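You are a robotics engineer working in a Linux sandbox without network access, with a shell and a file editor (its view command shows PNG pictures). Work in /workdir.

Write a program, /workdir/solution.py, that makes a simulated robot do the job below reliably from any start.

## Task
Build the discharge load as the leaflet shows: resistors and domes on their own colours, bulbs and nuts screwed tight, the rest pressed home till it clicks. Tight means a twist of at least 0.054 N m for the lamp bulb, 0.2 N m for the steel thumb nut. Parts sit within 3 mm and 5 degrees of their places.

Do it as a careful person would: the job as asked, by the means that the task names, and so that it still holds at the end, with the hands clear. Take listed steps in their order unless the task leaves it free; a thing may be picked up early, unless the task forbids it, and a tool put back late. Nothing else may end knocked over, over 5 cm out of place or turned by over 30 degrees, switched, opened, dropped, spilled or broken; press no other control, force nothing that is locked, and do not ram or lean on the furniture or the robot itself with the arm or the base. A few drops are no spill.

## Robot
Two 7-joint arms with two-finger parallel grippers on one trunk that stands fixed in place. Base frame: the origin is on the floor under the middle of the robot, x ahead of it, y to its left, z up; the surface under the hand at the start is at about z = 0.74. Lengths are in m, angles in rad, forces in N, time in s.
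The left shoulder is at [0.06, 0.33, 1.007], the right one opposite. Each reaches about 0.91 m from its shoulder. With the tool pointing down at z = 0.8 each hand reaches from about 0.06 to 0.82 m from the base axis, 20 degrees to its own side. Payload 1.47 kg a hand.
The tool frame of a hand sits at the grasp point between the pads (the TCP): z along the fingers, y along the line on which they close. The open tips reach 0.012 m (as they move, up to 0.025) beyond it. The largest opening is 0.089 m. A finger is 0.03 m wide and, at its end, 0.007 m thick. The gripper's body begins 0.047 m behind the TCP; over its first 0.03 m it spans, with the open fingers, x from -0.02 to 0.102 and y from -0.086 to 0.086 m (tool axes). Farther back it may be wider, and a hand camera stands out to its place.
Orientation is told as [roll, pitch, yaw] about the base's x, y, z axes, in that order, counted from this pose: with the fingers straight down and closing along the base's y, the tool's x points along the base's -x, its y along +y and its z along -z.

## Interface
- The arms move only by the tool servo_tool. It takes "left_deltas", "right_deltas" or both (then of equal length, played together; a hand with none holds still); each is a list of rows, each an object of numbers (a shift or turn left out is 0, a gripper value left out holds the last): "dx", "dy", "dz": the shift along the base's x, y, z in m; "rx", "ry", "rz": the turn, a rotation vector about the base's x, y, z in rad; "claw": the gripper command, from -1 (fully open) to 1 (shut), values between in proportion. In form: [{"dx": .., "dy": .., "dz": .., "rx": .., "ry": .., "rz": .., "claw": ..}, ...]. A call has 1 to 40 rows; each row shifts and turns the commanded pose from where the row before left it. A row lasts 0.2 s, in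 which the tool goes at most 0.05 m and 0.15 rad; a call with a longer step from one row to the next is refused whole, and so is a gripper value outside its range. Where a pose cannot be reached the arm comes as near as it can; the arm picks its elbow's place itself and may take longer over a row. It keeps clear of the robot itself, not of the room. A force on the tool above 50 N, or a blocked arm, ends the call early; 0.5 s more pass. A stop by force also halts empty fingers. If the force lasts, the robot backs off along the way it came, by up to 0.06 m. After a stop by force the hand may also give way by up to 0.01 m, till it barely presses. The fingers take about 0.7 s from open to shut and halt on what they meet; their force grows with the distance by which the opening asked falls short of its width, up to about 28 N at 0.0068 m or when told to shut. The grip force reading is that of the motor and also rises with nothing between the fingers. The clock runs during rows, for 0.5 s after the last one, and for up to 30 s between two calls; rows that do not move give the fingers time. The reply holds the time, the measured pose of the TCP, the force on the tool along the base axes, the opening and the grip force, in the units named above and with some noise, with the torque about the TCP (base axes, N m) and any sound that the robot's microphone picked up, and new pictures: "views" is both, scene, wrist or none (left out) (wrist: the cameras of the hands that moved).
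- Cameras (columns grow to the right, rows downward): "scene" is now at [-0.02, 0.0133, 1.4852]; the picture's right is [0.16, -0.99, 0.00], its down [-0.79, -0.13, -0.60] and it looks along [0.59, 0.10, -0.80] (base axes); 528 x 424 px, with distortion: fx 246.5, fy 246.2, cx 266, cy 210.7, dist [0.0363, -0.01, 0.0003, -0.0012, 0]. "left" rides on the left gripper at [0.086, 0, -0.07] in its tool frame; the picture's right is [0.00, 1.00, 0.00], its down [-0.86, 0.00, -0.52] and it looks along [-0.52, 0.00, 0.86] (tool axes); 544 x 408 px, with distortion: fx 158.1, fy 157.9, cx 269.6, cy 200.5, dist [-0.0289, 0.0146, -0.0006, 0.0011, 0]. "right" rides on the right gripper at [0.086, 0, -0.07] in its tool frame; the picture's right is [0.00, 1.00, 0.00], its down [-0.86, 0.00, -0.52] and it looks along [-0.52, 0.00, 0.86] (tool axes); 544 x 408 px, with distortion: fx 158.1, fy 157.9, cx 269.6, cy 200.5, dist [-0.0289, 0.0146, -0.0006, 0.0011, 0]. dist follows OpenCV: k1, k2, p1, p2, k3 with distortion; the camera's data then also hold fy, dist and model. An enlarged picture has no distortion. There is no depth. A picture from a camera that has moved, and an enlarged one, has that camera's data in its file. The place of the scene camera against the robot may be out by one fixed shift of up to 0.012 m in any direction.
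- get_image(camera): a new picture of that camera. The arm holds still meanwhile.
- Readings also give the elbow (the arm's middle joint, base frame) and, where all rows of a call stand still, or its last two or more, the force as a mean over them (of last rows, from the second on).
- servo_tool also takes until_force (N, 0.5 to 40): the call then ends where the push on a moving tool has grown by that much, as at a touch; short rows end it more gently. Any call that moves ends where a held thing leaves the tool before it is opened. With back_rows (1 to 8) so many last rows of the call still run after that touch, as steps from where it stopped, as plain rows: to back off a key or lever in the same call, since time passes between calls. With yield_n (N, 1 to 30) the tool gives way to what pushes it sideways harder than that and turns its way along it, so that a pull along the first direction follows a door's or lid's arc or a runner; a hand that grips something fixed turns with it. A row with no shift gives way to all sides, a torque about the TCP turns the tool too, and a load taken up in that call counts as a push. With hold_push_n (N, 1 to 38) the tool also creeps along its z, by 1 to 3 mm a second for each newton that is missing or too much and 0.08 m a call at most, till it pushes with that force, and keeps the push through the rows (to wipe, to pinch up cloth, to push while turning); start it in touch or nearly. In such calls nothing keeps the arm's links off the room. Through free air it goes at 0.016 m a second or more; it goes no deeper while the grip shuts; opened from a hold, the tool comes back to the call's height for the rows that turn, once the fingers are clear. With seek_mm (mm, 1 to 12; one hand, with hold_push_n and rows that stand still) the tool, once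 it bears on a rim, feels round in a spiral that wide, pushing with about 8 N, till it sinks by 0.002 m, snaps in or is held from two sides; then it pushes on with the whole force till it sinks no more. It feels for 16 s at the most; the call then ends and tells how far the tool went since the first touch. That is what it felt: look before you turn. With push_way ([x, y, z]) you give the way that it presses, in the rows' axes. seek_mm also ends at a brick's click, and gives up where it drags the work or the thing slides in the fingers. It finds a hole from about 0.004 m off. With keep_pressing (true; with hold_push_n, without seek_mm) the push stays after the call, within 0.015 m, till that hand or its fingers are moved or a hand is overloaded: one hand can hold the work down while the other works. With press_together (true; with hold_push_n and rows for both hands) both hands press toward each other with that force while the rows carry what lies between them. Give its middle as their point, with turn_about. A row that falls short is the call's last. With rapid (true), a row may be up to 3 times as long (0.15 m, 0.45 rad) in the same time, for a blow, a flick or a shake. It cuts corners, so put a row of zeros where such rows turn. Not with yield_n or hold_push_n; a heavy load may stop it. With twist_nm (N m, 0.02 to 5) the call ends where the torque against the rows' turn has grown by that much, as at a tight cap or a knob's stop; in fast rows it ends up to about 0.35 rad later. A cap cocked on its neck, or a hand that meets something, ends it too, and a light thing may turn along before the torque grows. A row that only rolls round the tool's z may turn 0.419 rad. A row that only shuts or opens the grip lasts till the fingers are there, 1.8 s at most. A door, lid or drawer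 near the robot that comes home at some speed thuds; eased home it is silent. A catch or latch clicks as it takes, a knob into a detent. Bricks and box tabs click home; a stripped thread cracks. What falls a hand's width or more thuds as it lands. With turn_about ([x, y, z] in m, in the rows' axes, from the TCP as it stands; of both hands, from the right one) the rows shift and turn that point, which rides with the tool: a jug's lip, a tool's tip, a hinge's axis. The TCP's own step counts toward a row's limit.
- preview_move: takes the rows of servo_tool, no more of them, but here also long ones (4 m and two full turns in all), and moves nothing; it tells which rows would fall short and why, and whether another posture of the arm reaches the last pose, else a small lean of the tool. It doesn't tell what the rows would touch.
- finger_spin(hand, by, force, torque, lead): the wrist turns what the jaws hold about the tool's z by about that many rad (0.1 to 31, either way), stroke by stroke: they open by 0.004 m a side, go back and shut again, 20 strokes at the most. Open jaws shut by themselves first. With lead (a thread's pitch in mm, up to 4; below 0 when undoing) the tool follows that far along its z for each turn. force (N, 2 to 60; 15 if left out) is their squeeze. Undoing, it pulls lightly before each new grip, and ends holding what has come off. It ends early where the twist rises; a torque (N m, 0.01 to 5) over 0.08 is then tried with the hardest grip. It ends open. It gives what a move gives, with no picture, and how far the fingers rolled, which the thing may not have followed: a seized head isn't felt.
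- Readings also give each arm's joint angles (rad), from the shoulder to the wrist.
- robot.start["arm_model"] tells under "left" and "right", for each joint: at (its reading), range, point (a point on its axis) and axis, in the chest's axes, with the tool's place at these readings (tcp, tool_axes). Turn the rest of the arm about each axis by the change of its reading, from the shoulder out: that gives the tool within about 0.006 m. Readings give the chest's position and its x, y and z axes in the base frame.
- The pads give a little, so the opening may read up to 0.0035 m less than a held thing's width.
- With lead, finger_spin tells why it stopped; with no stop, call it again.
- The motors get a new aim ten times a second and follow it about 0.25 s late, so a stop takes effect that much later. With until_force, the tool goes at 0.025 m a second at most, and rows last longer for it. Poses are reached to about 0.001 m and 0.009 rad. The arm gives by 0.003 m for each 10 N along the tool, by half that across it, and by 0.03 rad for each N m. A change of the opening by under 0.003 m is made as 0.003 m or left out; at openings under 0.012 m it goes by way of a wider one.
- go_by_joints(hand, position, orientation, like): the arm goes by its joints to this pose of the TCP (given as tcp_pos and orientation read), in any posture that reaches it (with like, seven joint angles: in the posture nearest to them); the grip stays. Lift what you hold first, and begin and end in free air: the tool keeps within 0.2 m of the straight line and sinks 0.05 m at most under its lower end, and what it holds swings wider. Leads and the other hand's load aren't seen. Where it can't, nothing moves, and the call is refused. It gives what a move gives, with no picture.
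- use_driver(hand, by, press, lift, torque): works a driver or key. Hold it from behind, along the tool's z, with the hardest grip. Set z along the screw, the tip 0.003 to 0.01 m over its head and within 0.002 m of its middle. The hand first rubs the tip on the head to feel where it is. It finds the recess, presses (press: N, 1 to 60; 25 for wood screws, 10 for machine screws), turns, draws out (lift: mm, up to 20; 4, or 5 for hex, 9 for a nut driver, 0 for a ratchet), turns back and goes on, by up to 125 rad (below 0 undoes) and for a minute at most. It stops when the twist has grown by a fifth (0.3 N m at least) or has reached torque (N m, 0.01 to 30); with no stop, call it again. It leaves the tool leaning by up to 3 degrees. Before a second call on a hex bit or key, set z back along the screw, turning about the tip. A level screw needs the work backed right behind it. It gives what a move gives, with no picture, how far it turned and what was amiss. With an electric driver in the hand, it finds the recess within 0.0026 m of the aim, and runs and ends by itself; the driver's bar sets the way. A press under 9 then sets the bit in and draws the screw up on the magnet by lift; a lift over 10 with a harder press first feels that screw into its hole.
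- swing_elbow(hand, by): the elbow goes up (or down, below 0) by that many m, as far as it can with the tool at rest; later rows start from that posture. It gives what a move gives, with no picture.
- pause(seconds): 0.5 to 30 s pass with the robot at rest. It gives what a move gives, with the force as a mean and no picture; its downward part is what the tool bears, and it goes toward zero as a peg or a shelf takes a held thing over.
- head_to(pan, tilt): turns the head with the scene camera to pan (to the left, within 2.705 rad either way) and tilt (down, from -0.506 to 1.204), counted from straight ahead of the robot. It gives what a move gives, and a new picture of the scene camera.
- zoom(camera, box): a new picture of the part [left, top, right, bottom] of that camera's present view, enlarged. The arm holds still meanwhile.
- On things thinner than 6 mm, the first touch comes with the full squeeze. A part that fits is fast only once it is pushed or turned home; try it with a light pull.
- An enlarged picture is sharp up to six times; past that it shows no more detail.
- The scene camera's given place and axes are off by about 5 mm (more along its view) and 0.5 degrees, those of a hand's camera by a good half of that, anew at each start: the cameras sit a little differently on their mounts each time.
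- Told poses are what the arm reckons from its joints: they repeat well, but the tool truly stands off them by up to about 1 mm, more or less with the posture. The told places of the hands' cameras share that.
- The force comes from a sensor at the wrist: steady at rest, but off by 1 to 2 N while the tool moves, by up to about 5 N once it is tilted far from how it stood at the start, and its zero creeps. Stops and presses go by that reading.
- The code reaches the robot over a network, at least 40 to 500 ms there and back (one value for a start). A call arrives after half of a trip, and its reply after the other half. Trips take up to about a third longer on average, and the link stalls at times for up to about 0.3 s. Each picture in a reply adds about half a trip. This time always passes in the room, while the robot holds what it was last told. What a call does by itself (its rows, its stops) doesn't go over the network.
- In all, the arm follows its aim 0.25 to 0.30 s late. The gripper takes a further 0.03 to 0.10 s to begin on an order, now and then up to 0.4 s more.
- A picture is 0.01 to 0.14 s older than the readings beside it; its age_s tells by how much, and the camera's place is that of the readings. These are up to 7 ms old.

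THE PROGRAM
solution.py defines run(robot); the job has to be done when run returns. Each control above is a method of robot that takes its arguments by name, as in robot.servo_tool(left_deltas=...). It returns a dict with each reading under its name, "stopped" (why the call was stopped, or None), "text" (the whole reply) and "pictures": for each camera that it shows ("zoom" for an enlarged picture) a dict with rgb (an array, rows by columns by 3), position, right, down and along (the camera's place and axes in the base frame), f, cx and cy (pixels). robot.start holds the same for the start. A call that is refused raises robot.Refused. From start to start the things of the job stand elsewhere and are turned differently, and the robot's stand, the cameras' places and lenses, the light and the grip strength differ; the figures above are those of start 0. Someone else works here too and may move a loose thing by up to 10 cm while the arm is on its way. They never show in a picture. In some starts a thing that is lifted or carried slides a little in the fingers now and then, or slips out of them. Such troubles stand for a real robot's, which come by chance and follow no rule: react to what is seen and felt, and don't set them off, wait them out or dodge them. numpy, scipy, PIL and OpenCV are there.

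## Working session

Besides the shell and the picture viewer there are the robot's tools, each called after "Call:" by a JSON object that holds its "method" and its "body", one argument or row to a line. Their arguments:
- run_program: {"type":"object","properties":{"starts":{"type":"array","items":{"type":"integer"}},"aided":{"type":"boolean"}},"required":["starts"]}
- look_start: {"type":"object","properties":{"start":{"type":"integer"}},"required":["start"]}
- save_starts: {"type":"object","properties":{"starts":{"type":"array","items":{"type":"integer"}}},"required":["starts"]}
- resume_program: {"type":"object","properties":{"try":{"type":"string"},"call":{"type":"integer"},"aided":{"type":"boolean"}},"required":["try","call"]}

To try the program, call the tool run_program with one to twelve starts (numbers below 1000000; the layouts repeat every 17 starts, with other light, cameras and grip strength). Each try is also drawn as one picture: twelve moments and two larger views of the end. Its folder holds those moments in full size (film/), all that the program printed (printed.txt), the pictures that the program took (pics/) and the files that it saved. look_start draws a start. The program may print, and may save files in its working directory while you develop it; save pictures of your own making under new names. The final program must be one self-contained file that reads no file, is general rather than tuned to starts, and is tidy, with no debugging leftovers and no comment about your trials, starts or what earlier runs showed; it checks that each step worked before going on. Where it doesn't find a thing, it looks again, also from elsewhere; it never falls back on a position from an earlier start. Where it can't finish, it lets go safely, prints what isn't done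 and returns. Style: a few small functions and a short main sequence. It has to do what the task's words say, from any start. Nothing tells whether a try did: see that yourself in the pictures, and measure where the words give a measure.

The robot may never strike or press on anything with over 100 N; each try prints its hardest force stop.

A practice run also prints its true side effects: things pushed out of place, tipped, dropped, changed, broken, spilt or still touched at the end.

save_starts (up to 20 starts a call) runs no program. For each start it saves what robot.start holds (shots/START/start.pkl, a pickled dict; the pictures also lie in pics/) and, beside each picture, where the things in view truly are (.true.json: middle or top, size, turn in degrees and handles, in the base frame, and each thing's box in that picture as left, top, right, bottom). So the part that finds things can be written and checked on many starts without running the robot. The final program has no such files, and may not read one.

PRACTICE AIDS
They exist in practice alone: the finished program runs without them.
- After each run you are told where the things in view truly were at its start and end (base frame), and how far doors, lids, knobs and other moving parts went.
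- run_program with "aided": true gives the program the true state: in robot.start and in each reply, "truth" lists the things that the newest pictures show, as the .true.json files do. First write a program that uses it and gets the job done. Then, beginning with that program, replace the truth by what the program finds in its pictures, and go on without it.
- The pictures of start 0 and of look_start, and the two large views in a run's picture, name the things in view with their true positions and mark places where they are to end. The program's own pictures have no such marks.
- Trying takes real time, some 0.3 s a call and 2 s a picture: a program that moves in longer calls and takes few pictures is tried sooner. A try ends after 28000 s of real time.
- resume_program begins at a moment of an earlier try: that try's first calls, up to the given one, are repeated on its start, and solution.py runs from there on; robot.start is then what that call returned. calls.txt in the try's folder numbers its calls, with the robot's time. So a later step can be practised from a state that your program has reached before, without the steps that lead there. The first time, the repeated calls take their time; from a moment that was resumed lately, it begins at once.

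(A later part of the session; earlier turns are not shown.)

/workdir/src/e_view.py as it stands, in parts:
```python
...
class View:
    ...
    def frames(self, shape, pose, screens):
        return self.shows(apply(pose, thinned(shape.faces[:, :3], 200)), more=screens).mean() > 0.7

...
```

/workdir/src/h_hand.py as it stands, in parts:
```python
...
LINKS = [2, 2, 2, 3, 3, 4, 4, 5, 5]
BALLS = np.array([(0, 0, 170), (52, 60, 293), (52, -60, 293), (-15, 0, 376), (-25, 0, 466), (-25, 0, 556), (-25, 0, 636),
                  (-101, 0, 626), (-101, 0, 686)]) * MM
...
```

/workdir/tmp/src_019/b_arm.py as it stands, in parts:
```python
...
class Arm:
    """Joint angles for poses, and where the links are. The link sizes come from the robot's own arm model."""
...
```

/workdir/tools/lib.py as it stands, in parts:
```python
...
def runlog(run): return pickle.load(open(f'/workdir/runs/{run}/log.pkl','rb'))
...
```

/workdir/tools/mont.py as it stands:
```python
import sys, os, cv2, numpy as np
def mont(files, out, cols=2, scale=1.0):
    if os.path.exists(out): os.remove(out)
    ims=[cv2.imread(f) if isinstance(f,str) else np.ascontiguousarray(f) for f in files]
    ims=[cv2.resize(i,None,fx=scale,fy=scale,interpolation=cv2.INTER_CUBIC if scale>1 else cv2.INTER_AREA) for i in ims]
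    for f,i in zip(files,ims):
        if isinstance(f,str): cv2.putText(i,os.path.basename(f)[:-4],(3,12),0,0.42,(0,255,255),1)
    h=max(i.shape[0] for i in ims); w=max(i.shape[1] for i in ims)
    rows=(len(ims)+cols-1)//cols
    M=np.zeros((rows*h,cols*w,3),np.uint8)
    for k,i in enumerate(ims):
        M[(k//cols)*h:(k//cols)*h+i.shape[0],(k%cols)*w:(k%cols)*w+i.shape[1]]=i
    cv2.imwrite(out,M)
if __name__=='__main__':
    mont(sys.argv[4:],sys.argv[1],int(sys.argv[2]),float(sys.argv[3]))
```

```bash
cd /workdir && for s in 70 71 72 73; do echo == $s; cat runs/027_start$s/printed.txt; grep -c . runs/027_start$s/notes.txt; grep -E "TROUBLE|NO WAY|REFUSED|real time|lost|search" runs/027_start$s/notes.txt | cut -c1-170; done
```

```text
== 70
367
[61] lost ['stand']
[131] TROUBLE it does not look like that part
[192] NO WAY inf [331.9 -62.9 868.9 161.4  -0.1  79.6]
[396] TROUBLE the fingers did not get hold of it
[810] real time 1741.5968 in calls 1393.4115
== 71
430
[61] lost ['stand']
[103] TROUBLE it does not look like that part
[189] NO WAY inf [332.5   4.7 868.9 161.4  -0.1  79.6]
[262] NO WAY inf [ 332.1    5.3  868.9 -161.4   -0.   -79.6]
[370] NO WAY inf [ 652.  -440.7  874.4  164.8   40.1  -46.4]
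[415] REFUSED go_by_joints it found no way there; nothing moved
[418] REFUSED go_by_joints it found no way there; nothing moved
[420] REFUSED go_by_joints it found no way there; nothing moved
[421] REFUSED go_by_joints it found no way there; nothing moved
[422] REFUSED go_by_joints it found no way there; nothing moved
[423] REFUSED go_by_joints it found no way there; nothing moved
[425] REFUSED go_by_joints it found no way there; nothing moved
[426] REFUSED go_by_joints it found no way there; nothing moved
[427] REFUSED go_by_joints it found no way there; nothing moved
[428] REFUSED go_by_joints it found no way there; nothing moved
[429] REFUSED go_by_joints it found no way there; nothing moved
[430] REFUSED go_by_joints it found no way there; nothing moved
[432] REFUSED go_by_joints it found no way there; nothing moved
[433] REFUSED go_by_joints it found no way there; nothing moved
[434] REFUSED go_by_joints it found no way there; nothing moved
[434] NO WAY 2.3104 [ 353.6 -437.1  870.6  158.3  -25.1   65.6]
[516] TROUBLE it is not in its seat
[559] NO WAY inf [258.9 -77.3 869.9 -35.4 131.2  14.7]
[932] real time 1883.7819 in calls 1481.0363
== 72
575
[62] lost ['stand']
[242] NO WAY inf [332.6  -5.1 868.9 161.4  -0.1  79.6]
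[422] NO WAY inf [ 267.1 -276.8  870.4  160.1  -17.4   71.8]
[422] NO WAY inf [ 273.8 -356.6  870.4  160.1  -17.4   71.8]
[424] REFUSED go_by_joints it found no way there; nothing moved
[427] REFUSED go_by_joints it found no way there; nothing moved
[430] REFUSED go_by_joints it found no way there; nothing moved
[431] REFUSED go_by_joints it found no way there; nothing moved
[432] REFUSED go_by_joints it found no way there; nothing moved
[433] REFUSED go_by_joints it found no way there; nothing moved
[436] REFUSED go_by_joints it found no way there; nothing moved
[437] REFUSED go_by_joints it found no way there; nothing moved
[438] REFUSED go_by_joints it found no way there; nothing moved
[439] REFUSED go_by_joints it found no way there; nothing moved
[440] REFUSED go_by_joints it found no way there; nothing moved
[441] REFUSED go_by_joints it found no way there; nothing moved
[444] REFUSED go_by_joints it found no way there; nothing moved
[445] REFUSED go_by_joints it found no way there; nothing moved
[446] REFUSED go_by_joints it found no way there; nothing moved
[446] NO WAY 0.5423 [ 332.9 -231.2  870.4  160.1  -17.4   71.8]
[448] REFUSED go_by_joints it found no way there; nothing moved
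[450] REFUSED go_by_joints it found no way there; nothing moved
[453] REFUSED go_by_joints it found no way there; nothing moved
[454] REFUSED go_by_joints it found no way there; nothing moved
[455] REFUSED go_by_joints it found no way there; nothing moved
[456] REFUSED go_by_joints it found no way there; nothing moved
[458] REFUSED go_by_joints it found no way there; nothing moved
[459] REFUSED go_by_joints it found no way there; nothing moved
[460] REFUSED go_by_joints it found no way there; nothing moved
[461] REFUSED go_by_joints it found no way there; nothing moved
[462] REFUSED go_by_joints it found no way there; nothing moved
[463] REFUSED go_by_joints it found no way there; nothing moved
[465] REFUSED go_by_joints it found no way there; nothing moved
[466] REFUSED go_by_joints it found no way there; nothing moved
[467] REFUSED go_by_joints it found no way there; nothing moved
[467] NO WAY 0.5307 [ 346.1 -390.7  870.4  160.1  -17.4   71.8]
[473] REFUSED go_by_joints it found no way there; nothing moved
[474] REFUSED go_by_joints it found no way there; nothing moved
[476] REFUSED go_by_joints it found no way there; nothing moved
[477] REFUSED go_by_joints it found no way there; nothing moved
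[478] REFUSED go_by_joints it found no way there; nothing moved
[479] REFUSED go_by_joints it found no way there; nothing moved
[481] REFUSED go_by_joints it found no way there; nothing moved
[482] REFUSED go_by_joints it found no way there; nothing moved
[483] REFUSED go_by_joints it found no way there; nothing moved
[484] REFUSED go_by_joints it found no way there; nothing moved
[485] REFUSED go_by_joints it found no way there; nothing moved
[486] REFUSED go_by_joints it found no way there; nothing moved
[488] REFUSED go_by_joints it found no way there; nothing moved
[489] REFUSED go_by_joints it found no way there; nothing moved
[490] REFUSED go_by_joints it found no way there; nothing moved
[490] NO WAY 0.1878 [ 339.5 -311.   770.4  160.1  -17.4   71.8]
[490] TROUBLE the left arm has no free way
[491] NO WAY inf [ 273.8 -356.6  870.4  160.1  -17.4   71.8]
[492] REFUSED go_by_joints it found no way there; nothing moved
[493] REFUSED go_by_joints it found no way there; nothing moved
[494] REFUSED go_by_joints it found no way there; nothing moved
[496] REFUSED go_by_joints it found no way there; nothing moved
[497] REFUSED go_by_joints it found no way there; nothing moved
[498] REFUSED go_by_joints it found no way there; nothing moved
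[499] REFUSED go_by_joints it found no way there; nothing moved
[500] REFUSED go_by_joints it found no way there; nothing moved
[501] REFUSED go_by_joints it found no way there; nothing moved
[502] REFUSED go_by_joints it found no way there; nothing moved
[503] REFUSED go_by_joints it found no way there; nothing moved
[504] REFUSED go_by_joints it found no way there; nothing moved
[506] REFUSED go_by_joints it found no way there; nothing moved
[507] REFUSED go_by_joints it found no way there; nothing moved
[508] REFUSED go_by_joints it found no way there; nothing moved
[509] REFUSED go_by_joints it found no way there; nothing moved
[510] REFUSED go_by_joints it found no way there; nothing moved
[511] REFUSED go_by_joints it found no way there; nothing moved
[513] REFUSED go_by_joints it found no way there; nothing moved
[514] REFUSED go_by_joints it found no way there; nothing moved
[515] REFUSED go_by_joints it found no way there; nothing moved
[515] NO WAY 0.5423 [ 332.9 -231.2  870.4  160.1  -17.4   71.8]
[516] REFUSED go_by_joints it found no way there; nothing moved
[519] REFUSED go_by_joints it found no way there; nothing moved
[522] REFUSED go_by_joints it found no way there; nothing moved
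[523] REFUSED go_by_joints it found no way there; nothing moved
[524] REFUSED go_by_joints it found no way there; nothing moved
[525] REFUSED go_by_joints it found no way there; nothing moved
[527] REFUSED go_by_joints it found no way there; nothing moved
[528] REFUSED go_by_joints it found no way there; nothing moved
[529] REFUSED go_by_joints it found no way there; nothing moved
[530] REFUSED go_by_joints it found no way there; nothing moved
[531] REFUSED go_by_joints it found no way there; nothing moved
[532] REFUSED go_by_joints it found no way there; nothing moved
[534] REFUSED go_by_joints it found no way there; nothing moved
[535] REFUSED go_by_joints it found no way there; nothing moved
[536] REFUSED go_by_joints it found no way there; nothing moved
[536] NO WAY 0.5307 [ 346.1 -390.7  870.4  160.1  -17.4   71.8]
[542] REFUSED go_by_joints it found no way there; nothing moved
[543] REFUSED go_by_joints it found no way there; nothing moved
[545] REFUSED go_by_joints it found no way there; nothing moved
[546] REFUSED go_by_joints it found no way there; nothing moved
[547] REFUSED go_by_joints it found no way there; nothing moved
[548] REFUSED go_by_joints it found no way there; nothing moved
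[551] REFUSED go_by_joints it found no way there; nothing moved
[552] REFUSED go_by_joints it found no way there; nothing moved
[553] REFUSED go_by_joints it found no way there; nothing moved
[554] REFUSED go_by_joints it found no way there; nothing moved
[555] REFUSED go_by_joints it found no way there; nothing moved
[556] REFUSED go_by_joints it found no way there; nothing moved
[557] REFUSED go_by_joints it found no way there; nothing moved
[558] REFUSED go_by_joints it found no way there; nothing moved
[559] REFUSED go_by_joints it found no way there; nothing moved
[560] REFUSED go_by_joints it found no way there; nothing moved
[561] REFUSED go_by_joints it found no way there; nothing moved
[562] REFUSED go_by_joints it found no way there; nothing moved
[563] REFUSED go_by_joints it found no way there; nothing moved
[564] REFUSED go_by_joints it found no way there; nothing moved
[565] REFUSED go_by_joints it found no way there; nothing moved
[568] REFUSED go_by_joints it found no way there; nothing moved
[569] REFUSED go_by_joints it found no way there; nothing moved
[570] REFUSED go_by_joints it found no way there; nothing moved
[570] NO WAY 0.1878 [ 339.5 -311.   770.4  160.1  -17.4   71.8]
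[570] TROUBLE the left arm has no free way
[580] search [729.4   0.  746.5 -39.   83.7  39. ] 0.4268
[639] NO WAY inf [ 268.1 -275.8  869.7  157.3  -15.9   73.1]
[639] NO WAY inf [ 273.1 -355.6  869.7  157.3  -15.9   73.1]
[646] REFUSED go_by_joints it found no way there; nothing moved
[647] REFUSED go_by_joints it found no way there; nothing moved
[648] REFUSED go_by_joints it found no way there; nothing moved
[649] REFUSED go_by_joints it found no way there; nothing moved
[650] REFUSED go_by_joints it found no way there; nothing moved
[651] REFUSED go_by_joints it found no way there; nothing moved
[652] REFUSED go_by_joints it found no way there; nothing moved
[653] REFUSED go_by_joints it found no way there; nothing moved
[654] REFUSED go_by_joints it found no way there; nothing moved
[655] REFUSED go_by_joints it found no way there; nothing moved
[656] REFUSED go_by_joints it found no way there; nothing moved
[657] REFUSED go_by_joints it found no way there; nothing moved
[659] REFUSED go_by_joints it found no way there; nothing moved
[660] REFUSED go_by_joints it found no way there; nothing moved
[661] REFUSED go_by_joints it found no way there; nothing moved
[662] REFUSED go_by_joints it found no way there; nothing moved
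[663] REFUSED go_by_joints it found no way there; nothing moved
[664] REFUSED go_by_joints it found no way there; nothing moved
[665] REFUSED go_by_joints it found no way there; nothing moved
[666] REFUSED go_by_joints it found no way there; nothing moved
[667] REFUSED go_by_joints it found no way there; nothing moved
[668] REFUSED go_by_joints it found no way there; nothing moved
[669] REFUSED go_by_joints it found no way there; nothing moved
[670] REFUSED go_by_joints it found no way there; nothing moved
[671] REFUSED go_by_joints it found no way there; nothing moved
[672] REFUSED go_by_joints it found no way there; nothing moved
[673] REFUSED go_by_joints it found no way there; nothing moved
[675] REFUSED go_by_joints it found no way there; nothing moved
[676] REFUSED go_by_joints it found no way there; nothing moved
[677] REFUSED go_by_joints it found no way there; nothing moved
[678] REFUSED go_by_joints it found no way there; nothing moved
[679] REFUSED go_by_joints it found no way there; nothing moved
[680] REFUSED go_by_joints it found no way there; nothing moved
[681] REFUSED go_by_joints it found no way there; nothing moved
[682] REFUSED go_by_joints it found no way there; nothing moved
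[683] REFUSED go_by_joints it found no way there; nothing moved
[684] REFUSED go_by_joints it found no way there; nothing moved
[685] REFUSED go_by_joints it found no way there; nothing moved
[686] REFUSED go_by_joints it found no way there; nothing moved
[687] REFUSED go_by_joints it found no way there; nothing moved
[688] REFUSED go_by_joints it found no way there; nothing moved
[689] REFUSED go_by_joints it found no way there; nothing moved
[690] REFUSED go_by_joints it found no way there; nothing moved
[691] REFUSED go_by_joints it found no way there; nothing moved
[692] REFUSED go_by_joints it found no way there; nothing moved
[692] NO WAY 0.1953 [ 339.8 -311.4  769.7  157.3  -15.9   73.1]
[692] TROUBLE the left arm has no free way
[693] NO WAY inf [ 270.1 -353.3  871.   162.3  -16.5   62.9]
[699] REFUSED go_by_joints it found no way there; nothing moved
[701] REFUSED go_by_joints it found no way there; nothing moved
[703] REFUSED go_by_joints it found no way there; nothing moved
[704] REFUSED go_by_joints it found no way there; nothing moved
[705] REFUSED go_by_joints it found no way there; nothing moved
[706] REFUSED go_by_joints it found no way there; nothing moved
[709] REFUSED go_by_joints it found no way there; nothing moved
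[710] REFUSED go_by_joints it found no way there; nothing moved
[711] REFUSED go_by_joints it found no way there; nothing moved
[712] REFUSED go_by_joints it found no way there; nothing moved
[713] REFUSED go_by_joints it found no way there; nothing moved
[714] REFUSED go_by_joints it found no way there; nothing moved
[717] REFUSED go_by_joints it found no way there; nothing moved
[718] REFUSED go_by_joints it found no way there; nothing moved
[719] REFUSED go_by_joints it found no way there; nothing moved
[719] NO WAY 0.1379 [ 338.  -311.   771.   162.3  -16.5   62.9]
[719] TROUBLE the left arm has no free way
[729] search [ 362.  -316.5  746.5 -118.5   13.3  124. ] 0.2862
[733] search [ 362.2 -313.9  746.5 -121.    12.7  121. ] 0.2427
[737] search False 0.0
[741] search [ 361.2 -316.9  746.5 -122.    10.7  122. ] 0.2084
[745] search False 0.0
[748] search [ 361.1 -318.   746.5 -117.2   12.9  121.1] 0.2502
[751] search False 0.0
[757] search False 0.0
[760] search False 0.0
[764] search False 0.0
[768] search False 0.0
[771] search False 0.0
[776] search False 0.0
[1117] real time 1920.8212 in calls 1516.2496
== 73
367
[62] lost ['stand']
[168] TROUBLE it does not look like that part
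[405] NO WAY inf [ 607.3 -395.8  870.7 -167.     5.1   61.7]
[421] REFUSED go_by_joints it found no way there; nothing moved
[500] REFUSED go_by_joints it found no way there; nothing moved
[502] REFUSED go_by_joints it found no way there; nothing moved
[792] real time 1572.9534 in calls 1269.3628
```

```bash
cd /workdir && python tools/b.py 027_start70 | cut -c1-230
```

```text
61 green resistor 0: seat1.2l R0.63/d1 seat0.8l t6.1 *snap I-1.6/0.67
92 brown resistor 1: seat1.8l R0.64/d1 seat1.8l t6.3 *snap I-0.9/0.67
121 blue resistor 2: seat2.1l R0.07/d59 !it does not look like that part
131 blue resistor 2: seat2.3l seat4.0l R0.56/d0 seat3.6l t6.4 *snap I-1.1/0.70
161 bulb 3: aside9.5r R0.63/d1 aside8.7r R0.57/d1
191 bulb 3: seat4.7r nw R0.68/d1 seat4.9r t8.3 I7.2/0.78 sp sp sp I-0.7/0.88
233 bulb 4: seat4.5r R0.77/d1 seat4.6r t6.8 I7.6/0.79 sp sp sp I-0.6/0.87
275 fuse 5: seat3.2r R0.53/d0 seat3.2r t5.9 *snap I0.4/0.75
308 fuse 6: seat4.7r R0.55/d1 seat4.8r R0.43/d0 t5.3 *snap I-0.9/0.73
341 relay 7: seat3.6r R0.78/d139 seat3.6r t10.8 sk *snap I0.3/0.74
374 link plug 8: look0.8r R0.56/d1 aside8.2r R0.65/d1 aside11.7r R0.73/d1 !the fingers did not get hold of 
396 link plug 8: push16.2r R0.69/d0 aside4.5r R0.46/d0
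418 link plug 8: seat4.9r R0.83/d1 seat5.0r t8.5 *snap I0.2/0.93
453 link plug 9: seat5.5r R0.80/d2 seat6.0r t9.4 *snap I0.7/0.78
488 red dome 10: seat3.3r R0.88/d1 seat3.6r R0.62/d1 t1. *snap I0.4/0.69
527 green dome 11: seat3.3r R0.85/d1 aside1.8r R0.76/d1
551 green dome 11: seat3.4r R0.77/d2 seat3.4r t1.9 *snap I0.5/0.77
584 fuse cover 12: seat0.8r R0.77/d187 seat0.8r t0.9 *snap I-0.2/0.88
615 fan bridge 13: seat3.4l seat0.4l R0.45/d2 seat0.4l t0.4 I0.3/0.54
648 thumb nut 14: seat1.6r R0.64/d0 seat1.6r R0.66/d1 t6.2 I6.5/0.75 sp sp sp sp sp I-0.1/0.78
694 thumb nut 15: seat2.0r R0.67/d1 seat2.0r t6.6 I6.4/0.73 sp sp sp sp sp I0.5/0.67
737 fan 16: seat0.5l R0.81/d1 seat0.7l R0.81/d1 t1.3 *snap I-0.2/0.90
771 fan guard 17: seat2.3l R0.70/d1 seat2.3l t1.7 I1.8/0.83 *snap TP I0.4/0.82
real time 1741.5968 in calls 1393.4115
```

```bash
cd /workdir && cat tools/lib.py | head -60; cat tools/at.py; cat tools/fake.py; cat tools/ed.py
```

```text
import sys,glob,pickle,time
sys.path.insert(0,'/workdir/tools')
for f in sorted(glob.glob('/workdir/src/*.py')): exec(compile(open(f).read(),f,'exec'))
exec(open('/workdir/exp/dev.py').read())
note=lambda *a: None
from cam import load
from mont import mont
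np.set_printoptions(precision=2,suppress=True,linewidth=200)
def draw(view,items,k=2,crop=None):
    im=cv2.resize(np.clip(view.rgb,0,255).astype(np.uint8)[...,::-1],None,fx=k,fy=k,interpolation=cv2.INTER_CUBIC); allp=[]
    for shape,pose in items:
        p,n=view.outline(shape,pose); uv=(view.project(apply(pose,p))+0.5)*k-0.5; allp.append(uv)
        for a in uv: cv2.circle(im,(int(a[0]*16),int(a[1]*16)),12,(255,0,255),-1,cv2.LINE_AA,4)
    if crop:
        a=np.concatenate(allp); c=(a.min(0)+a.max(0))/2 if len(a) else view.size*k/2
        im=cv2.getRectSubPix(im,crop,(float(round(c[0])),float(round(c[1]))))
    return im
def vf(f):
    p=load(f); return view_of(p,camera_pose(p))
def pv(run,n): return vf(glob.glob(f'/workdir/runs/{run}/pics/{n:03d}_*.png')[0])
def p6(T): return np.r_[T[:3,3]*1000,Rotation.from_matrix(T[:3,:3]).as_rotvec()/DEG]
import functools as _ft
@_ft.cache
def runlog(run): return pickle.load(open(f'/workdir/runs/{run}/log.pkl','rb'))
def logview(run,call,h=None,blank=True):
    """the zoom of call number `call` (1-based) as the program saw it; returns view, tool pose"""
    s,L=runlog(run); zs=[i for i,l in enumerate(L,1) if l[0]=='zoom' and l[2]]; call=max(i for i in zs if i<=call)
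    f=sorted(glob.glob(f'/workdir/runs/{run}/pics/*_zoom.png'),key=lambda f:int(f.split('/')[-1].split('_')[0]))[-len(zs):][zs.index(call)]
    st=pickle.load(open(sorted(glob.glob(f'/workdir/runs/{run}/state*.pkl'))[0],'rb'))
    cam=L[call-1][1]['camera']; p=dict(L[call-1][2]['pictures']['zoom'],rgb=load(f)['rgb'])
    if cam=='scene': return view_of(p,camera_pose(p)@st['sc']),None
    H=st['hands'][cam=='right']; lift=shift(z=H[5] if len(H)>5 else 0)
    v=view_of(p,lift@camera_pose(p)@H[1]); r=L[call-2][2]
    T=lift@shift(*r[cam+'_tcp_pos'])@turn(Rotation.from_euler('xyz',r[cam+'_orientation']).as_rotvec())@DOWN
    for _,c in hand_solids(r[cam+'_width'])[:9]: v.blank(apply(T,c*MM),1+int(v.focal*0.012))
    return v,T
def zooms(run,lo,hi): return [i for i,l in enumerate(runlog(run)[1],1) if l[0]=='zoom' and lo<=i<=hi]
def T6(*v): return shift(*np.array(v[:3])*MM)@turn(np.array(v[3:])*DEG)
exec(open('/workdir/tools/lib.py').read())
def bench_at(run,call):
    """bench restored from the last state saved at or before call, hands as at call"""
    s,L=runlog(run)
    class R:
        start=s
        def get_image(camera): return s
    b=Bench(R); f=[f for f in sorted(glob.glob(f'/workdir/runs/{run}/state*.pkl')) if int(f[-8:-4])<=call][-1]
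    restore(b,pickle.load(open(f,'rb')))
    r=[l[2] for l in L[:call] if 'left_tcp_pos' in l[2]][-1]
    for h in b.hands: h.note(r)
    return b
exec(open('/workdir/tools/lib.py').read())
import json
class R:
    def __init__(s,i): s.start=pickle.load(open(f'/workdir/shots/{i}/start.pkl','rb'))
    def get_image(s,camera): return s.start
def truth(i): return json.load(open(f'/workdir/shots/{i%17}/pics/000_scene.true.json'))['things']
def match(th,tr):
    w=th.name.split(); c=[np.array(t['centre']) for t in tr if t['name'].endswith(w[-1]) and w[0] in t['name']]
    return min(c,key=lambda c:np.linalg.norm(c[:2]-th.pose[:2,3])) if c and th.pose is not None else None
def bench(i):
    b=Bench(R(i)); b.mat,poses=pickle.load(open(f'/workdir/tmp/lay{i}.pkl','rb')); tr=truth(i)
    for t,p in zip(b.things,poses): t.pose=p
    P=[(t.pose[:2,3],match(t,tr)[:2]) for t in b.parts if match(t,tr) is not None and 'bridge' not in t.name]
    A=np.linalg.lstsq(np.array([[*a,1] for a,_ in P]),np.array([c for _,c in P]),rcond=None)[0]
    for t in b.things:
        if t.pose is None: continue
        t.pose=t.levelled(t.pose); m=match(t,tr)
        t.pose[:2,3]=np.r_[t.pose[:2,3],1]@A
        if m is not None and np.linalg.norm(m[:2]-t.pose[:2,3])<0.04: t.pose[:3,3]=m
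    b.mat[1,1]=(np.r_[0.55,b.mat[1,1],1]@A)[1]
    for h in b.hands: h.pose=PARKED[h.name]
    for h in b.hands*2: h.posture=b.posture_for(h,h.pose,b.terrain())[1]
    return b
def ed(name,*pairs):
    import glob
    f=glob.glob(f'/workdir/src/*{name}*.py')[0] if '/' not in name else name; s=open(f).read()
    for a,b in zip(pairs[::2],pairs[1::2]):
        if isinstance(a,tuple):
            i=s.index(a[0]); j=s.index(a[1],i) if a[1] else len(s); s=s[:i]+b+s[j:]
        else:
            assert s.count(a)==1,(s.count(a),a); s=s.replace(a,b)
    open(f,'w').write(s)
```

```bash
cd /workdir && for s in 71 72 73; do python tools/b.py 027_start$s | cut -c1-200; done
```

```text
61 green resistor 0: seat6.7l R0.51/d1 seat8.8l t6.2 *snap I-1./0.64
92 brown resistor 1: seat1.7l R0.07/d96 !it does not look like that part
103 brown resistor 1: seat1.7l seat2.5l R0.60/d2 seat2.4l t6.7 *snap I-0.1/0.66
134 blue resistor 2: seat1.7l R0.63/d0 seat1.7l t6.7 *snap I-1./0.66
166 bulb 3: aside1.5r R0.62/d1 aside1.5r
188 bulb 3: seat4.7r nw R0.52/d1 seat4.7r R0.50/d0 t7.8 I7.1/0.77 sp sp sp I-0.9/0.88
237 bulb 4: aside1.3r R0.64/d1 aside1.2r
261 bulb 4: seat4.7r nw R0.59/d1 seat4.7r t11.7 sk I7.4/0.80 sp sp sp I-0.3/0.87
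304 fuse 5: seat8.5l R0.57/d1 seat7.4l t5.3 *snap I-1.4/0.80
335 fuse 6: seat4.1r R0.50/d1 seat4.1r t5.5 *snap I-0.4/0.74
369 relay 7: seat4.0r nw R0.56/d138 seat3.8r t8.8 sk *snap I2.1/0.70 TP I1./0.75
411 link plug 8: seat6.2r rf rf rf rf rf rf rf rf rf rf rf rf rf rf rf nw R0.67/d1 seat6.3r t14.3 sk I4.3/0.89 *snap TP I-0.2/0.92
478 link plug 9: seat4.9r R0.59/d1 seat6.3r t14.8 sk I1.6/0.20 !it is not in its seat
516 link plug 9: seat0.9r R0.47/d1 aside9.2r R0.56/d2 aside10.2r
536 link plug 9: aside3.3l R0.68/d2 aside3.3l
558 link plug 9: seat5.0l nw R0.81/d2 seat5.1l t14.4 sk I4.8/0.79 *snap TP I-0.2/0.86
605 red dome 10: seat4.3r R0.79/d2 seat4.4r t9.5 *snap I0.6/0.77
640 green dome 11: seat3.1r R0.83/d1 aside1.0r R0.74/d1
666 green dome 11: seat3.4r R0.80/d2 seat3.4r t2.1 *snap I0.6/0.78
699 fuse cover 12: seat0.9r R0.75/d278 seat1.1r t1. *snap I-0.2/0.87
732 fan bridge 13: seat0.4l R0.44/d1 seat0.4l t0.6 I-0.3/0.47
765 thumb nut 14: seat1.6r R0.63/d1 seat1.6r t6.6 I6.2/0.73 sp sp sp sp sp I0.1/0.79
808 thumb nut 15: seat2.2r R0.64/d1 seat2.2r t13.1 sk I6.3/0.73 sp sp sp sp sp I0.4/0.69
853 fan 16: seat0.4l R0.79/d1 seat0.4l t1.3 I1.5/0.82 *snap TP I0.6/0.66
890 fan guard 17: seat2.9l R0.73/d0 seat2.8l R0.69/d1 t2.2 I1.4/0.76 *snap TP I0.2/0.75
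real time 1883.7819 in calls 1481.0363

62 green resistor 0: seat1.0l R0.64/d1 seat1.0l t6.4 *snap I-1.3/0.62
93 brown resistor 1: seat1.8l R0.63/d2 seat1.9l t6.2 *snap I-1./0.72
124 blue resistor 2: seat1.7l R0.60/d1 seat1.7l t6.6 *snap I-0.9/0.67
156 bulb 3: aside6.4r R0.64/d3 aside6.3r
178 bulb 3: seat4.7r seat4.7r R0.64/d1 seat4.7r t6.9 I7./0.76 sp sp sp sp I-1.3/0.78
221 bulb 4: aside1.6r R0.72/d2 aside1.7r
241 bulb 4: seat4.7r nw R0.53/d2 seat4.8r R0.47/d1 t9.1 I7.1/0.78 sp sp sp I-0.8/0.84
290 fuse 5: seat3.2r R0.50/d2 seat3.2r t5.1 *snap I-0.4/0.66
321 fuse 6: seat3.2r R0.44/d2 aside4.1r R0.53/d2
346 fuse 6: seat3.2r R0.49/d1 seat3.2r t6.2 *snap I-1.3/0.67
378 relay 7: seat4.1r R0.62/d107 seat4.2r t7.7 I2.4/0.73 *snap TP I0.3/0.75
419 link plug 8: seat5.7l nw nw rf rf rf rf rf rf rf rf rf rf rf rf rf rf rf nw rf rf rf rf rf rf rf rf rf rf rf rf rf rf rf nw rf rf rf rf rf rf rf rf rf rf rf rf rf rf rf nw !the left arm has no fre
490 link plug 8: seat5.8l nw rf rf rf rf rf rf rf rf rf rf rf rf rf rf rf rf rf rf rf rf rf nw rf rf rf rf rf rf rf rf rf rf rf rf rf rf rf nw rf rf rf rf rf rf rf rf rf rf rf rf rf rf rf rf rf rf rf 
570 link plug 8: S0.43 aside2.9r R0.72/d3 aside2.4r
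600 link plug 8: seat5.0r R0.74/d2 seat4.8r t9.5 *snap I0.1/0.93
636 link plug 9: seat4.9l nw nw rf rf rf rf rf rf rf rf rf rf rf rf rf rf rf rf rf rf rf rf rf rf rf rf rf rf rf rf rf rf rf rf rf rf rf rf rf rf rf rf rf rf rf rf rf nw !the left arm has no free way
692 link plug 9: seat5.6l nw rf rf rf rf rf rf rf rf rf rf rf rf rf rf rf nw !the left arm has no free way
719 link plug 9: S0.29 S0.24 S0.00 S0.21 S0.00 S0.25 S0.00 S0.00 S0.00 S0.00 S0.00 S0.00 S0.00 seat5.2l R0.79/d1 seat6.0l t11.6 I0.2/0.66 *snap TP I-4./0.68
815 red dome 10: seat3.5r R0.79/d2 seat3.4r t1.4 *snap I0.5/0.78
851 green dome 11: seat3.2r R0.80/d2 seat3.2r t1.8 *snap I0.2/0.81
885 fuse cover 12: seat1.5r R0.64/d137 seat1.5r t1.5 *snap I-0.5/0.85
915 fan bridge 13: seat0.4l R0.43/d3 seat0.4l R0.44/d2 t0.5 I-0.6/0.50
951 thumb nut 14: seat2.4r R0.65/d2 seat2.4r t5.6 I5.7/0.73 sp sp sp sp sp sp I-0.1/0.81
995 thumb nut 15: seat2.5r R0.59/d3 seat2.5r t5.7 I5.9/0.70 sp sp sp sp sp I0.3/0.74
1038 fan 16: seat0.5l R0.74/d2 seat0.4l R0.75/d2 t1.2 I0.7/0.85 [ the force on the tool passed its limit ] *snap TP I-0./0.81
1078 fan guard 17: seat2.2l R0.71/d2 seat2.2l t1.8 I1.6/0.78 *snap TP I-0.1/0.76
real time 1920.8212 in calls 1516.2496

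62 green resistor 0: seat1.0l R0.49/d1 seat1.0l t6.7 *snap I-1.3/0.69
93 brown resistor 1: seat1.7l R0.63/d1 seat1.8l t5.7 *snap I-1.1/0.73
124 blue resistor 2: seat1.6l R0.57/d0 seat1.6l t6. *snap I-1./0.73
156 bulb 3: seat4.7r R0.13/d94 !it does not look like that part
168 bulb 3: seat4.7r seat4.6r R0.77/d1 seat5.0r t8.1 I7.2/0.81 sp sp sp sp I-1./0.79
210 bulb 4: aside1.7r R0.67/d1 aside1.7r
232 bulb 4: seat4.7l R0.70/d2 seat4.6l R0.73/d2 seat4.3l R0.74/d2 t7.7 I7.8/0.81 sp sp sp I-0.5/0.86
295 fuse 5: seat4.1r R0.58/d1 seat3.7r t7. I-0.2/0.71 *snap TP I-0.9/0.73
333 fuse 6: seat4.3r R0.66/d2 seat4.2r t5.1 *snap I-0.1/0.76
364 relay 7: seat3.7r seat3.6r R0.73/d191 seat3.9r t8.2 sk *snap I1.4/0.71 TP I-0.2/0.76
404 link plug 8: seat5.3r nw R0.79/d1 seat4.9r rf t10.2 *snap I0.3/0.92
443 link plug 9: aside16.9r R0.77/d2 seat6.1r R0.79/d3 t11.1 I3./0.91 *snap TP I-0.6/0.92
484 red dome 10: seat3.5r R0.88/d2 seat3.3r rf rf t10. I1.1/0.74 *snap TP I0.2/0.76
531 green dome 11: seat3.3r R0.82/d1 seat3.3r R0.68/d1 t9.7 *snap I0.8/0.86
571 fuse cover 12: seat0.8r R0.76/d162 seat0.8r t1. *snap I-0./0.89
601 fan bridge 13: seat0.4l R0.44/d2 seat0.4l t0.4 I-0.1/0.58
634 thumb nut 14: seat2.1r R0.65/d1 seat2.1r t6.5 I6.3/0.75 sp sp sp sp sp I0.2/0.68
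680 thumb nut 15: seat2.1l R0.65/d1 seat2.4l t13.4 sk I6.5/0.67 sp sp sp sp sp I0.3/0.71
720 fan 16: seat1.1l R0.83/d1 seat1.1l t1.7 *snap I-0./0.90
751 fan guard 17: seat3.5l R0.53/d1 seat3.5l t1.9 I1.5/0.82 *snap TP I0.4/0.82
real time 1572.9534 in calls 1269.3628
```

```bash
cd /workdir && cat > tmp/rf.py <<'E'
exec(open('/workdir/tools/lib.py').read())
rows=[]
for run in sorted(glob.glob('runs/02[0-9]_start*')):
    run=run[5:]
    try: s,L=runlog(run)
    except Exception: continue
    arms={n:Arm(s['arm_model'][n],np.array(s['chest position'])) for n in ('left','right')}
    last=s
    for i,l in enumerate(L,1):
        if l[0]=='go_by_joints':
            n=l[1]['hand']; q=np.array(l[1]['like']); a=arms[n]; fr=a.frames([q]); links=fr[:,LINKS,:3]
            balls=(np.einsum("pbij,bj->pbi", links[..., :3], BALLS + a.shoulder) + links[..., 3])[0]
            got=np.array(l[2][n+'_joint angles']) if l[2] else None
            rows.append((run,i,n,bool(l[2]),q,balls,np.array(l[1]['position']),np.array(last[n+'_joint angles']),got))
        if 'left_tcp_pos' in l[2]: last=l[2]
pickle.dump(rows,open('tmp/rf.pkl','wb'))
print(len(rows),sum(not r[3] for r in rows))
import collections
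print(collections.Counter(r[0] for r in rows if not r[3]))
for run,lo,hi in (('027_start71',412,440),('027_start72',422,448),('027_start73',419,423),('027_start73',498,504)):
  for r in rows:
    if r[0]==run and lo<=r[1]<=hi: print(r[1],r[2][0],'ok ' if r[3] else 'REF',r[7],'->',r[4],r[6],'elb',r[5][1:3].mean(0), '' if r[8] is None else np.abs(r[8]-r[4]).max().round(2))
E
python tmp/rf.py
```

```text
3909 203
Counter({'027_start72': 165, '027_start71': 15, '021_start51': 13, '020_start55': 3, '027_start73': 3, '021_start52': 2, '020_start53': 1, '021_start54': 1})
413 r ok  [ 0.25  0.56  0.02  1.57 -0.01  1.02 -1.29] -> [-0.05  0.13  0.26  2.06  0.73  0.74 -1.43] [ 0.59 -0.14  0.95] elb [ 0.15 -0.32  1.29] 0.07
414 r ok  [ 0.02  0.13  0.19  2.06  0.74  0.74 -1.43] -> [-0.35 -0.29  0.51  2.56  1.47  0.46 -1.56] [ 0.52 -0.23  0.95] elb [ 0.03 -0.29  1.3 ] 0.01
415 r REF [-0.34 -0.29  0.5   2.56  1.46  0.46 -1.56] -> [-0.65 -0.72  0.75  3.06  2.2   0.18 -1.69] [ 0.35 -0.44  0.87] elb [-0.05 -0.2   1.25] 
416 r ok  [-0.34 -0.29  0.5   2.56  1.46  0.46 -1.56] -> [-0.44 -0.43  0.58  2.73  1.71  0.36 -1.6 ] [ 0.48 -0.29  0.93] elb [-0.   -0.27  1.29] 0.02
417 r ok  [-0.42 -0.43  0.56  2.73  1.71  0.36 -1.6 ] -> [-0.55 -0.57  0.67  2.89  1.96  0.27 -1.65] [ 0.43 -0.36  0.9 ] elb [-0.03 -0.24  1.28] 0.01
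418 r REF [-0.56 -0.58  0.67  2.9   1.96  0.28 -1.66] -> [-0.65 -0.72  0.75  3.06  2.2   0.18 -1.69] [ 0.35 -0.44  0.87] elb [-0.05 -0.2   1.25] 
419 r ok  [-0.56 -0.58  0.67  2.9   1.96  0.28 -1.66] -> [-0.59 -0.63  0.69  2.95  2.04  0.25 -1.67] [ 0.41 -0.39  0.89] elb [-0.04 -0.23  1.27] 0.02
420 r REF [-0.59 -0.62  0.69  2.95  2.06  0.25 -1.69] -> [-0.62 -0.67  0.72  3.    2.12  0.21 -1.68] [ 0.38 -0.41  0.88] elb [-0.04 -0.21  1.26] 
421 r REF [-0.59 -0.62  0.69  2.95  2.06  0.25 -1.69] -> [-0.65 -0.72  0.75  3.06  2.2   0.18 -1.69] [ 0.35 -0.44  0.87] elb [-0.05 -0.2   1.25] 
422 r REF [-0.59 -0.62  0.69  2.95  2.06  0.25 -1.69] -> [-0.65 -0.72  0.75  3.06  2.2   0.18 -1.69] [ 0.35 -0.44  0.87] elb [-0.05 -0.2   1.25] 
423 r REF [-0.59 -0.62  0.69  2.95  2.06  0.25 -1.69] -> [-0.62 -0.67  0.72  3.    2.13  0.21 -1.69] [ 0.38 -0.41  0.88] elb [-0.04 -0.21  1.26] 
424 r ok  [-0.59 -0.62  0.69  2.95  2.06  0.25 -1.69] -> [-0.58 -0.63  0.69  2.95  2.06  0.25 -1.69] [ 0.41 -0.39  0.89] elb [-0.04 -0.23  1.27] 0.0
425 r REF [-0.58 -0.62  0.69  2.95  2.06  0.25 -1.69] -> [-0.62 -0.68  0.73  3.01  2.15  0.21 -1.69] [ 0.38 -0.42  0.88] elb [-0.04 -0.21  1.26] 
426 r REF [-0.58 -0.62  0.69  2.95  2.06  0.25 -1.69] -> [-0.62 -0.68  0.73  3.01  2.15  0.21 -1.69] [ 0.38 -0.42  0.88] elb [-0.04 -0.21  1.26] 
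427 r REF [-0.58 -0.62  0.69  2.95  2.06  0.25 -1.69] -> [-0.62 -0.68  0.73  3.01  2.15  0.21 -1.69] [ 0.38 -0.42  0.88] elb [-0.04 -0.21  1.26] 
428 r REF [-0.58 -0.62  0.69  2.95  2.06  0.25 -1.69] -> [-0.65 -0.72  0.75  3.06  2.2   0.18 -1.69] [ 0.35 -0.44  0.87] elb [-0.05 -0.2   1.25] 
429 r REF [-0.58 -0.62  0.69  2.95  2.06  0.25 -1.69] -> [-0.65 -0.72  0.75  3.06  2.2   0.18 -1.69] [ 0.35 -0.44  0.87] elb [-0.05 -0.2   1.25] 
430 r REF [-0.58 -0.62  0.69  2.95  2.06  0.25 -1.69] -> [-0.62 -0.67  0.72  3.    2.13  0.21 -1.69] [ 0.38 -0.41  0.88] elb [-0.04 -0.21  1.26] 
431 r ok  [-0.58 -0.62  0.69  2.95  2.06  0.25 -1.69] -> [-0.59 -0.63  0.69  2.96  2.07  0.24 -1.69] [ 0.4  -0.39  0.89] elb [-0.04 -0.22  1.27] 0.02
432 r REF [-0.6  -0.64  0.71  2.96  2.06  0.25 -1.68] -> [-0.65 -0.71  0.74  3.05  2.19  0.18 -1.7 ] [ 0.36 -0.43  0.87] elb [-0.05 -0.2   1.25] 
433 r REF [-0.6  -0.64  0.71  2.96  2.06  0.25 -1.68] -> [-0.65 -0.71  0.74  3.05  2.19  0.18 -1.7 ] [ 0.36 -0.43  0.87] elb [-0.05 -0.2   1.25] 
434 r REF [-0.6  -0.64  0.71  2.96  2.06  0.25 -1.68] -> [-0.63 -0.68  0.73  3.    2.13  0.22 -1.69] [ 0.38 -0.41  0.88] elb [-0.04 -0.21  1.26] 
435 r ok  [-0.6  -0.64  0.71  2.96  2.06  0.25 -1.68] -> [-0.73 -0.53  0.56  2.98  1.31  0.03 -1.18] [ 0.36 -0.51  0.89] elb [-0.   -0.24  1.28] 0.04
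436 r ok  [-0.69 -0.52  0.52  2.99  1.27  0.02 -1.15] -> [-0.85 -0.41  0.41  3.01  0.56 -0.18 -0.68] [ 0.36 -0.58  0.9 ] elb [ 0.03 -0.26  1.29] 0.01
437 r ok  [-0.86 -0.41  0.41  3.01  0.55 -0.17 -0.67] -> [-0.98 -0.3   0.26  3.03 -0.18 -0.4  -0.18] [ 0.37 -0.58  0.9 ] elb [ 0.05 -0.29  1.3 ] 0.03
438 r ok  [-0.96 -0.29  0.25  3.04 -0.15 -0.4  -0.2 ] -> [-1.1  -0.18  0.1   3.06 -0.93 -0.62  0.32] [ 0.37 -0.52  0.87] elb [ 0.06 -0.33  1.3 ] 0.02
423 l ok  [-0.04 -0.57  0.02  1.71  0.01  2.   -0.02] -> [ 0.52 -0.04  0.15  1.78 -0.66  1.45  1.  ] [0.51 0.16 1.12] elb [0.09 0.3  1.3 ] 0.07
424 l REF [ 0.45 -0.04  0.22  1.78 -0.65  1.45  1.01] -> [ 1.07  0.5   0.28  1.86 -1.32  0.89  2.03] [ 0.33 -0.23  0.87] elb [0.14 0.16 1.24] 
425 l ok  [ 0.45 -0.04  0.22  1.78 -0.65  1.45  1.01] -> [ 0.66  0.14  0.24  1.81 -0.88  1.26  1.35] [0.52 0.02 1.05] elb [0.12 0.26 1.29] 0.09
426 l ok  [ 0.57  0.15  0.33  1.8  -0.89  1.28  1.35] -> [ 0.86  0.32  0.26  1.83 -1.1   1.08  1.69] [ 0.46 -0.12  0.97] elb [0.14 0.22 1.27] 0.02
427 l REF [ 0.84  0.33  0.28  1.83 -1.1   1.09  1.68] -> [ 1.07  0.5   0.28  1.86 -1.32  0.89  2.03] [ 0.33 -0.23  0.87] elb [0.14 0.16 1.24] 
428 l ok  [ 0.84  0.33  0.28  1.83 -1.1   1.09  1.68] -> [ 0.92  0.38  0.28  1.84 -1.18  1.03  1.8 ] [ 0.43 -0.16  0.94] elb [0.14 0.2  1.26] 0.02
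429 l ok  [ 0.9   0.39  0.3   1.83 -1.19  1.04  1.81] -> [ 0.99  0.44  0.28  1.85 -1.25  0.96  1.91] [ 0.38 -0.2   0.9 ] elb [0.14 0.18 1.25] 0.01
430 l REF [ 1.    0.44  0.27  1.84 -1.24  0.96  1.91] -> [ 1.07  0.5   0.28  1.86 -1.32  0.89  2.03] [ 0.33 -0.23  0.87] elb [0.14 0.16 1.24] 
431 l REF [ 1.    0.44  0.27  1.84 -1.24  0.96  1.91] -> [ 1.07  0.5   0.28  1.86 -1.32  0.89  2.03] [ 0.33 -0.23  0.87] elb [0.14 0.16 1.24] 
432 l REF [ 1.    0.44  0.27  1.84 -1.24  0.96  1.91] -> [ 1.07  0.5   0.28  1.86 -1.32  0.89  2.03] [ 0.33 -0.23  0.87] elb [0.14 0.16 1.24] 
433 l REF [ 1.    0.44  0.27  1.84 -1.24  0.96  1.91] -> [ 1.07  0.5   0.28  1.86 -1.32  0.89  2.03] [ 0.33 -0.23  0.87] elb [0.14 0.16 1.24] 
434 l ok  [ 1.    0.44  0.27  1.84 -1.24  0.96  1.91] -> [ 1.02  0.46  0.27  1.85 -1.27  0.94  1.94] [ 0.37 -0.21  0.89] elb [0.14 0.17 1.25] 0.0
435 l ok  [ 1.02  0.46  0.28  1.84 -1.27  0.95  1.94] -> [ 1.07  0.49  0.28  1.86 -1.32  0.9   2.02] [ 0.34 -0.23  0.87] elb [0.14 0.16 1.24] 0.01
436 l REF [ 1.06  0.49  0.29  1.86 -1.32  0.9   2.02] -> [ 1.07  0.5   0.28  1.86 -1.32  0.89  2.03] [ 0.33 -0.23  0.87] elb [0.14 0.16 1.24] 
437 l REF [ 1.06  0.49  0.29  1.86 -1.32  0.9   2.02] -> [ 1.07  0.5   0.28  1.86 -1.32  0.89  2.03] [ 0.33 -0.23  0.87] elb [0.14 0.16 1.24] 
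438 l REF [ 1.06  0.49  0.29  1.86 -1.32  0.9   2.02] -> [ 1.07  0.5   0.28  1.86 -1.32  0.89  2.03] [ 0.33 -0.23  0.87] elb [0.14 0.16 1.24] 
439 l REF [ 1.06  0.49  0.29  1.86 -1.32  0.9   2.02] -> [ 1.07  0.5   0.28  1.86 -1.32  0.89  2.03] [ 0.33 -0.23  0.87] elb [0.14 0.16 1.24] 
440 l REF [ 1.06  0.49  0.29  1.86 -1.32  0.9   2.02] -> [ 1.07  0.5   0.28  1.86 -1.32  0.89  2.03] [ 0.33 -0.23  0.87] elb [0.14 0.16 1.24] 
441 l REF [ 1.06  0.49  0.29  1.86 -1.32  0.9   2.02] -> [ 1.07  0.5   0.28  1.86 -1.32  0.89  2.03] [ 0.33 -0.23  0.87] elb [0.14 0.16 1.24] 
442 l ok  [ 1.06  0.49  0.29  1.86 -1.32  0.9   2.02] -> [ 1.06  0.5   0.29  1.86 -1.33  0.9   2.02] [ 0.34 -0.23  0.87] elb [0.14 0.16 1.24] 0.0
443 l ok  [ 1.06  0.5   0.29  1.85 -1.33  0.9   2.02] -> [ 1.07  0.5   0.28  1.86 -1.33  0.89  2.03] [ 0.33 -0.23  0.87] elb [0.14 0.16 1.24] 0.01
444 l REF [ 1.06  0.5   0.29  1.86 -1.33  0.9   2.03] -> [ 1.07  0.5   0.28  1.86 -1.32  0.89  2.03] [ 0.33 -0.23  0.87] elb [0.14 0.16 1.24] 
445 l REF [ 1.06  0.5   0.29  1.86 -1.33  0.9   2.03] -> [ 1.07  0.5   0.28  1.86 -1.32  0.89  2.03] [ 0.33 -0.23  0.87] elb [0.14 0.16 1.24] 
446 l REF [ 1.06  0.5   0.29  1.86 -1.33  0.9   2.03] -> [ 1.07  0.5   0.28  1.86 -1.32  0.89  2.03] [ 0.33 -0.23  0.87] elb [0.14 0.16 1.24] 
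447 l ok  [ 1.06  0.5   0.29  1.86 -1.33  0.9   2.03] -> [ 1.24  0.78  0.1   1.4  -1.1   0.94  1.82] [ 0.37 -0.31  0.87] elb [0.13 0.1  1.18] 0.01
448 l REF [ 1.24  0.78  0.09  1.4  -1.09  0.94  1.81] -> [ 1.41  1.05 -0.09  0.94 -0.87  0.99  1.61] [ 0.35 -0.39  0.87] elb [0.11 0.05 1.11] 
419 r ok  [ 0.25  0.71  0.19  1.26  0.3   1.86 -0.5 ] -> [ 0.4   0.63  0.33  1.48  0.74  1.13 -0.76] [0.46 0.17 0.94] elb [ 0.25 -0.23  1.22] 0.0
420 r ok  [ 0.39  0.63  0.34  1.48  0.73  1.13 -0.75] -> [ 0.54  0.54  0.48  1.71  1.17  0.39 -1.01] [0.44 0.27 0.95] elb [ 0.21 -0.21  1.23] 0.05
421 r REF [ 0.5   0.56  0.52  1.71  1.13  0.38 -1.  ] -> [ 0.68  0.46  0.62  1.93  1.6  -0.35 -1.27] [0.38 0.21 0.91] elb [ 0.17 -0.2   1.25] 
422 r ok  [ 0.5   0.56  0.52  1.71  1.13  0.38 -1.  ] -> [ 0.56  0.52  0.56  1.78  1.28  0.13 -1.09] [0.42 0.27 0.94] elb [ 0.2  -0.21  1.24] 0.03
423 r ok  [ 0.54  0.53  0.59  1.78  1.28  0.12 -1.1 ] -> [ 0.62  0.49  0.59  1.86  1.44 -0.11 -1.18] [0.4  0.25 0.92] elb [ 0.19 -0.2   1.25] 0.08
499 r ok  [0.11 1.01 0.06 1.19 0.62 0.43 2.13] -> [0.18 0.83 0.07 1.36 0.87 0.12 1.28] [ 0.85 -0.18  0.91] elb [ 0.31 -0.28  1.17] 0.0
500 r REF [0.18 0.83 0.07 1.36 0.87 0.12 1.28] -> [ 0.55  0.63  0.1   1.65  1.33 -0.4  -0.54] [ 0.72 -0.05  0.94] elb [ 0.24 -0.21  1.21] 
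501 r ok  [0.18 0.83 0.07 1.36 0.87 0.12 1.28] -> [ 0.36  0.73  0.08  1.51  1.1  -0.14  0.37] [ 0.8  -0.1   0.93] elb [ 0.28 -0.24  1.19] 0.06
502 r REF [ 0.36  0.72  0.08  1.52  1.04 -0.14  0.43] -> [ 0.55  0.63  0.1   1.65  1.33 -0.4  -0.54] [ 0.72 -0.05  0.94] elb [ 0.24 -0.21  1.21] 
503 r ok  [ 0.36  0.72  0.08  1.52  1.04 -0.14  0.43] -> [ 0.42  0.69  0.09  1.56  1.14 -0.23  0.11] [ 0.77 -0.08  0.94] elb [ 0.27 -0.23  1.2 ] 0.2
504 r ok  [ 0.44  0.68  0.04  1.61  0.95 -0.22  0.3 ] -> [ 0.48  0.66  0.09  1.61  1.23 -0.32 -0.22] [ 0.75 -0.06  0.94] elb [ 0.25 -0.22  1.21] 0.04
```

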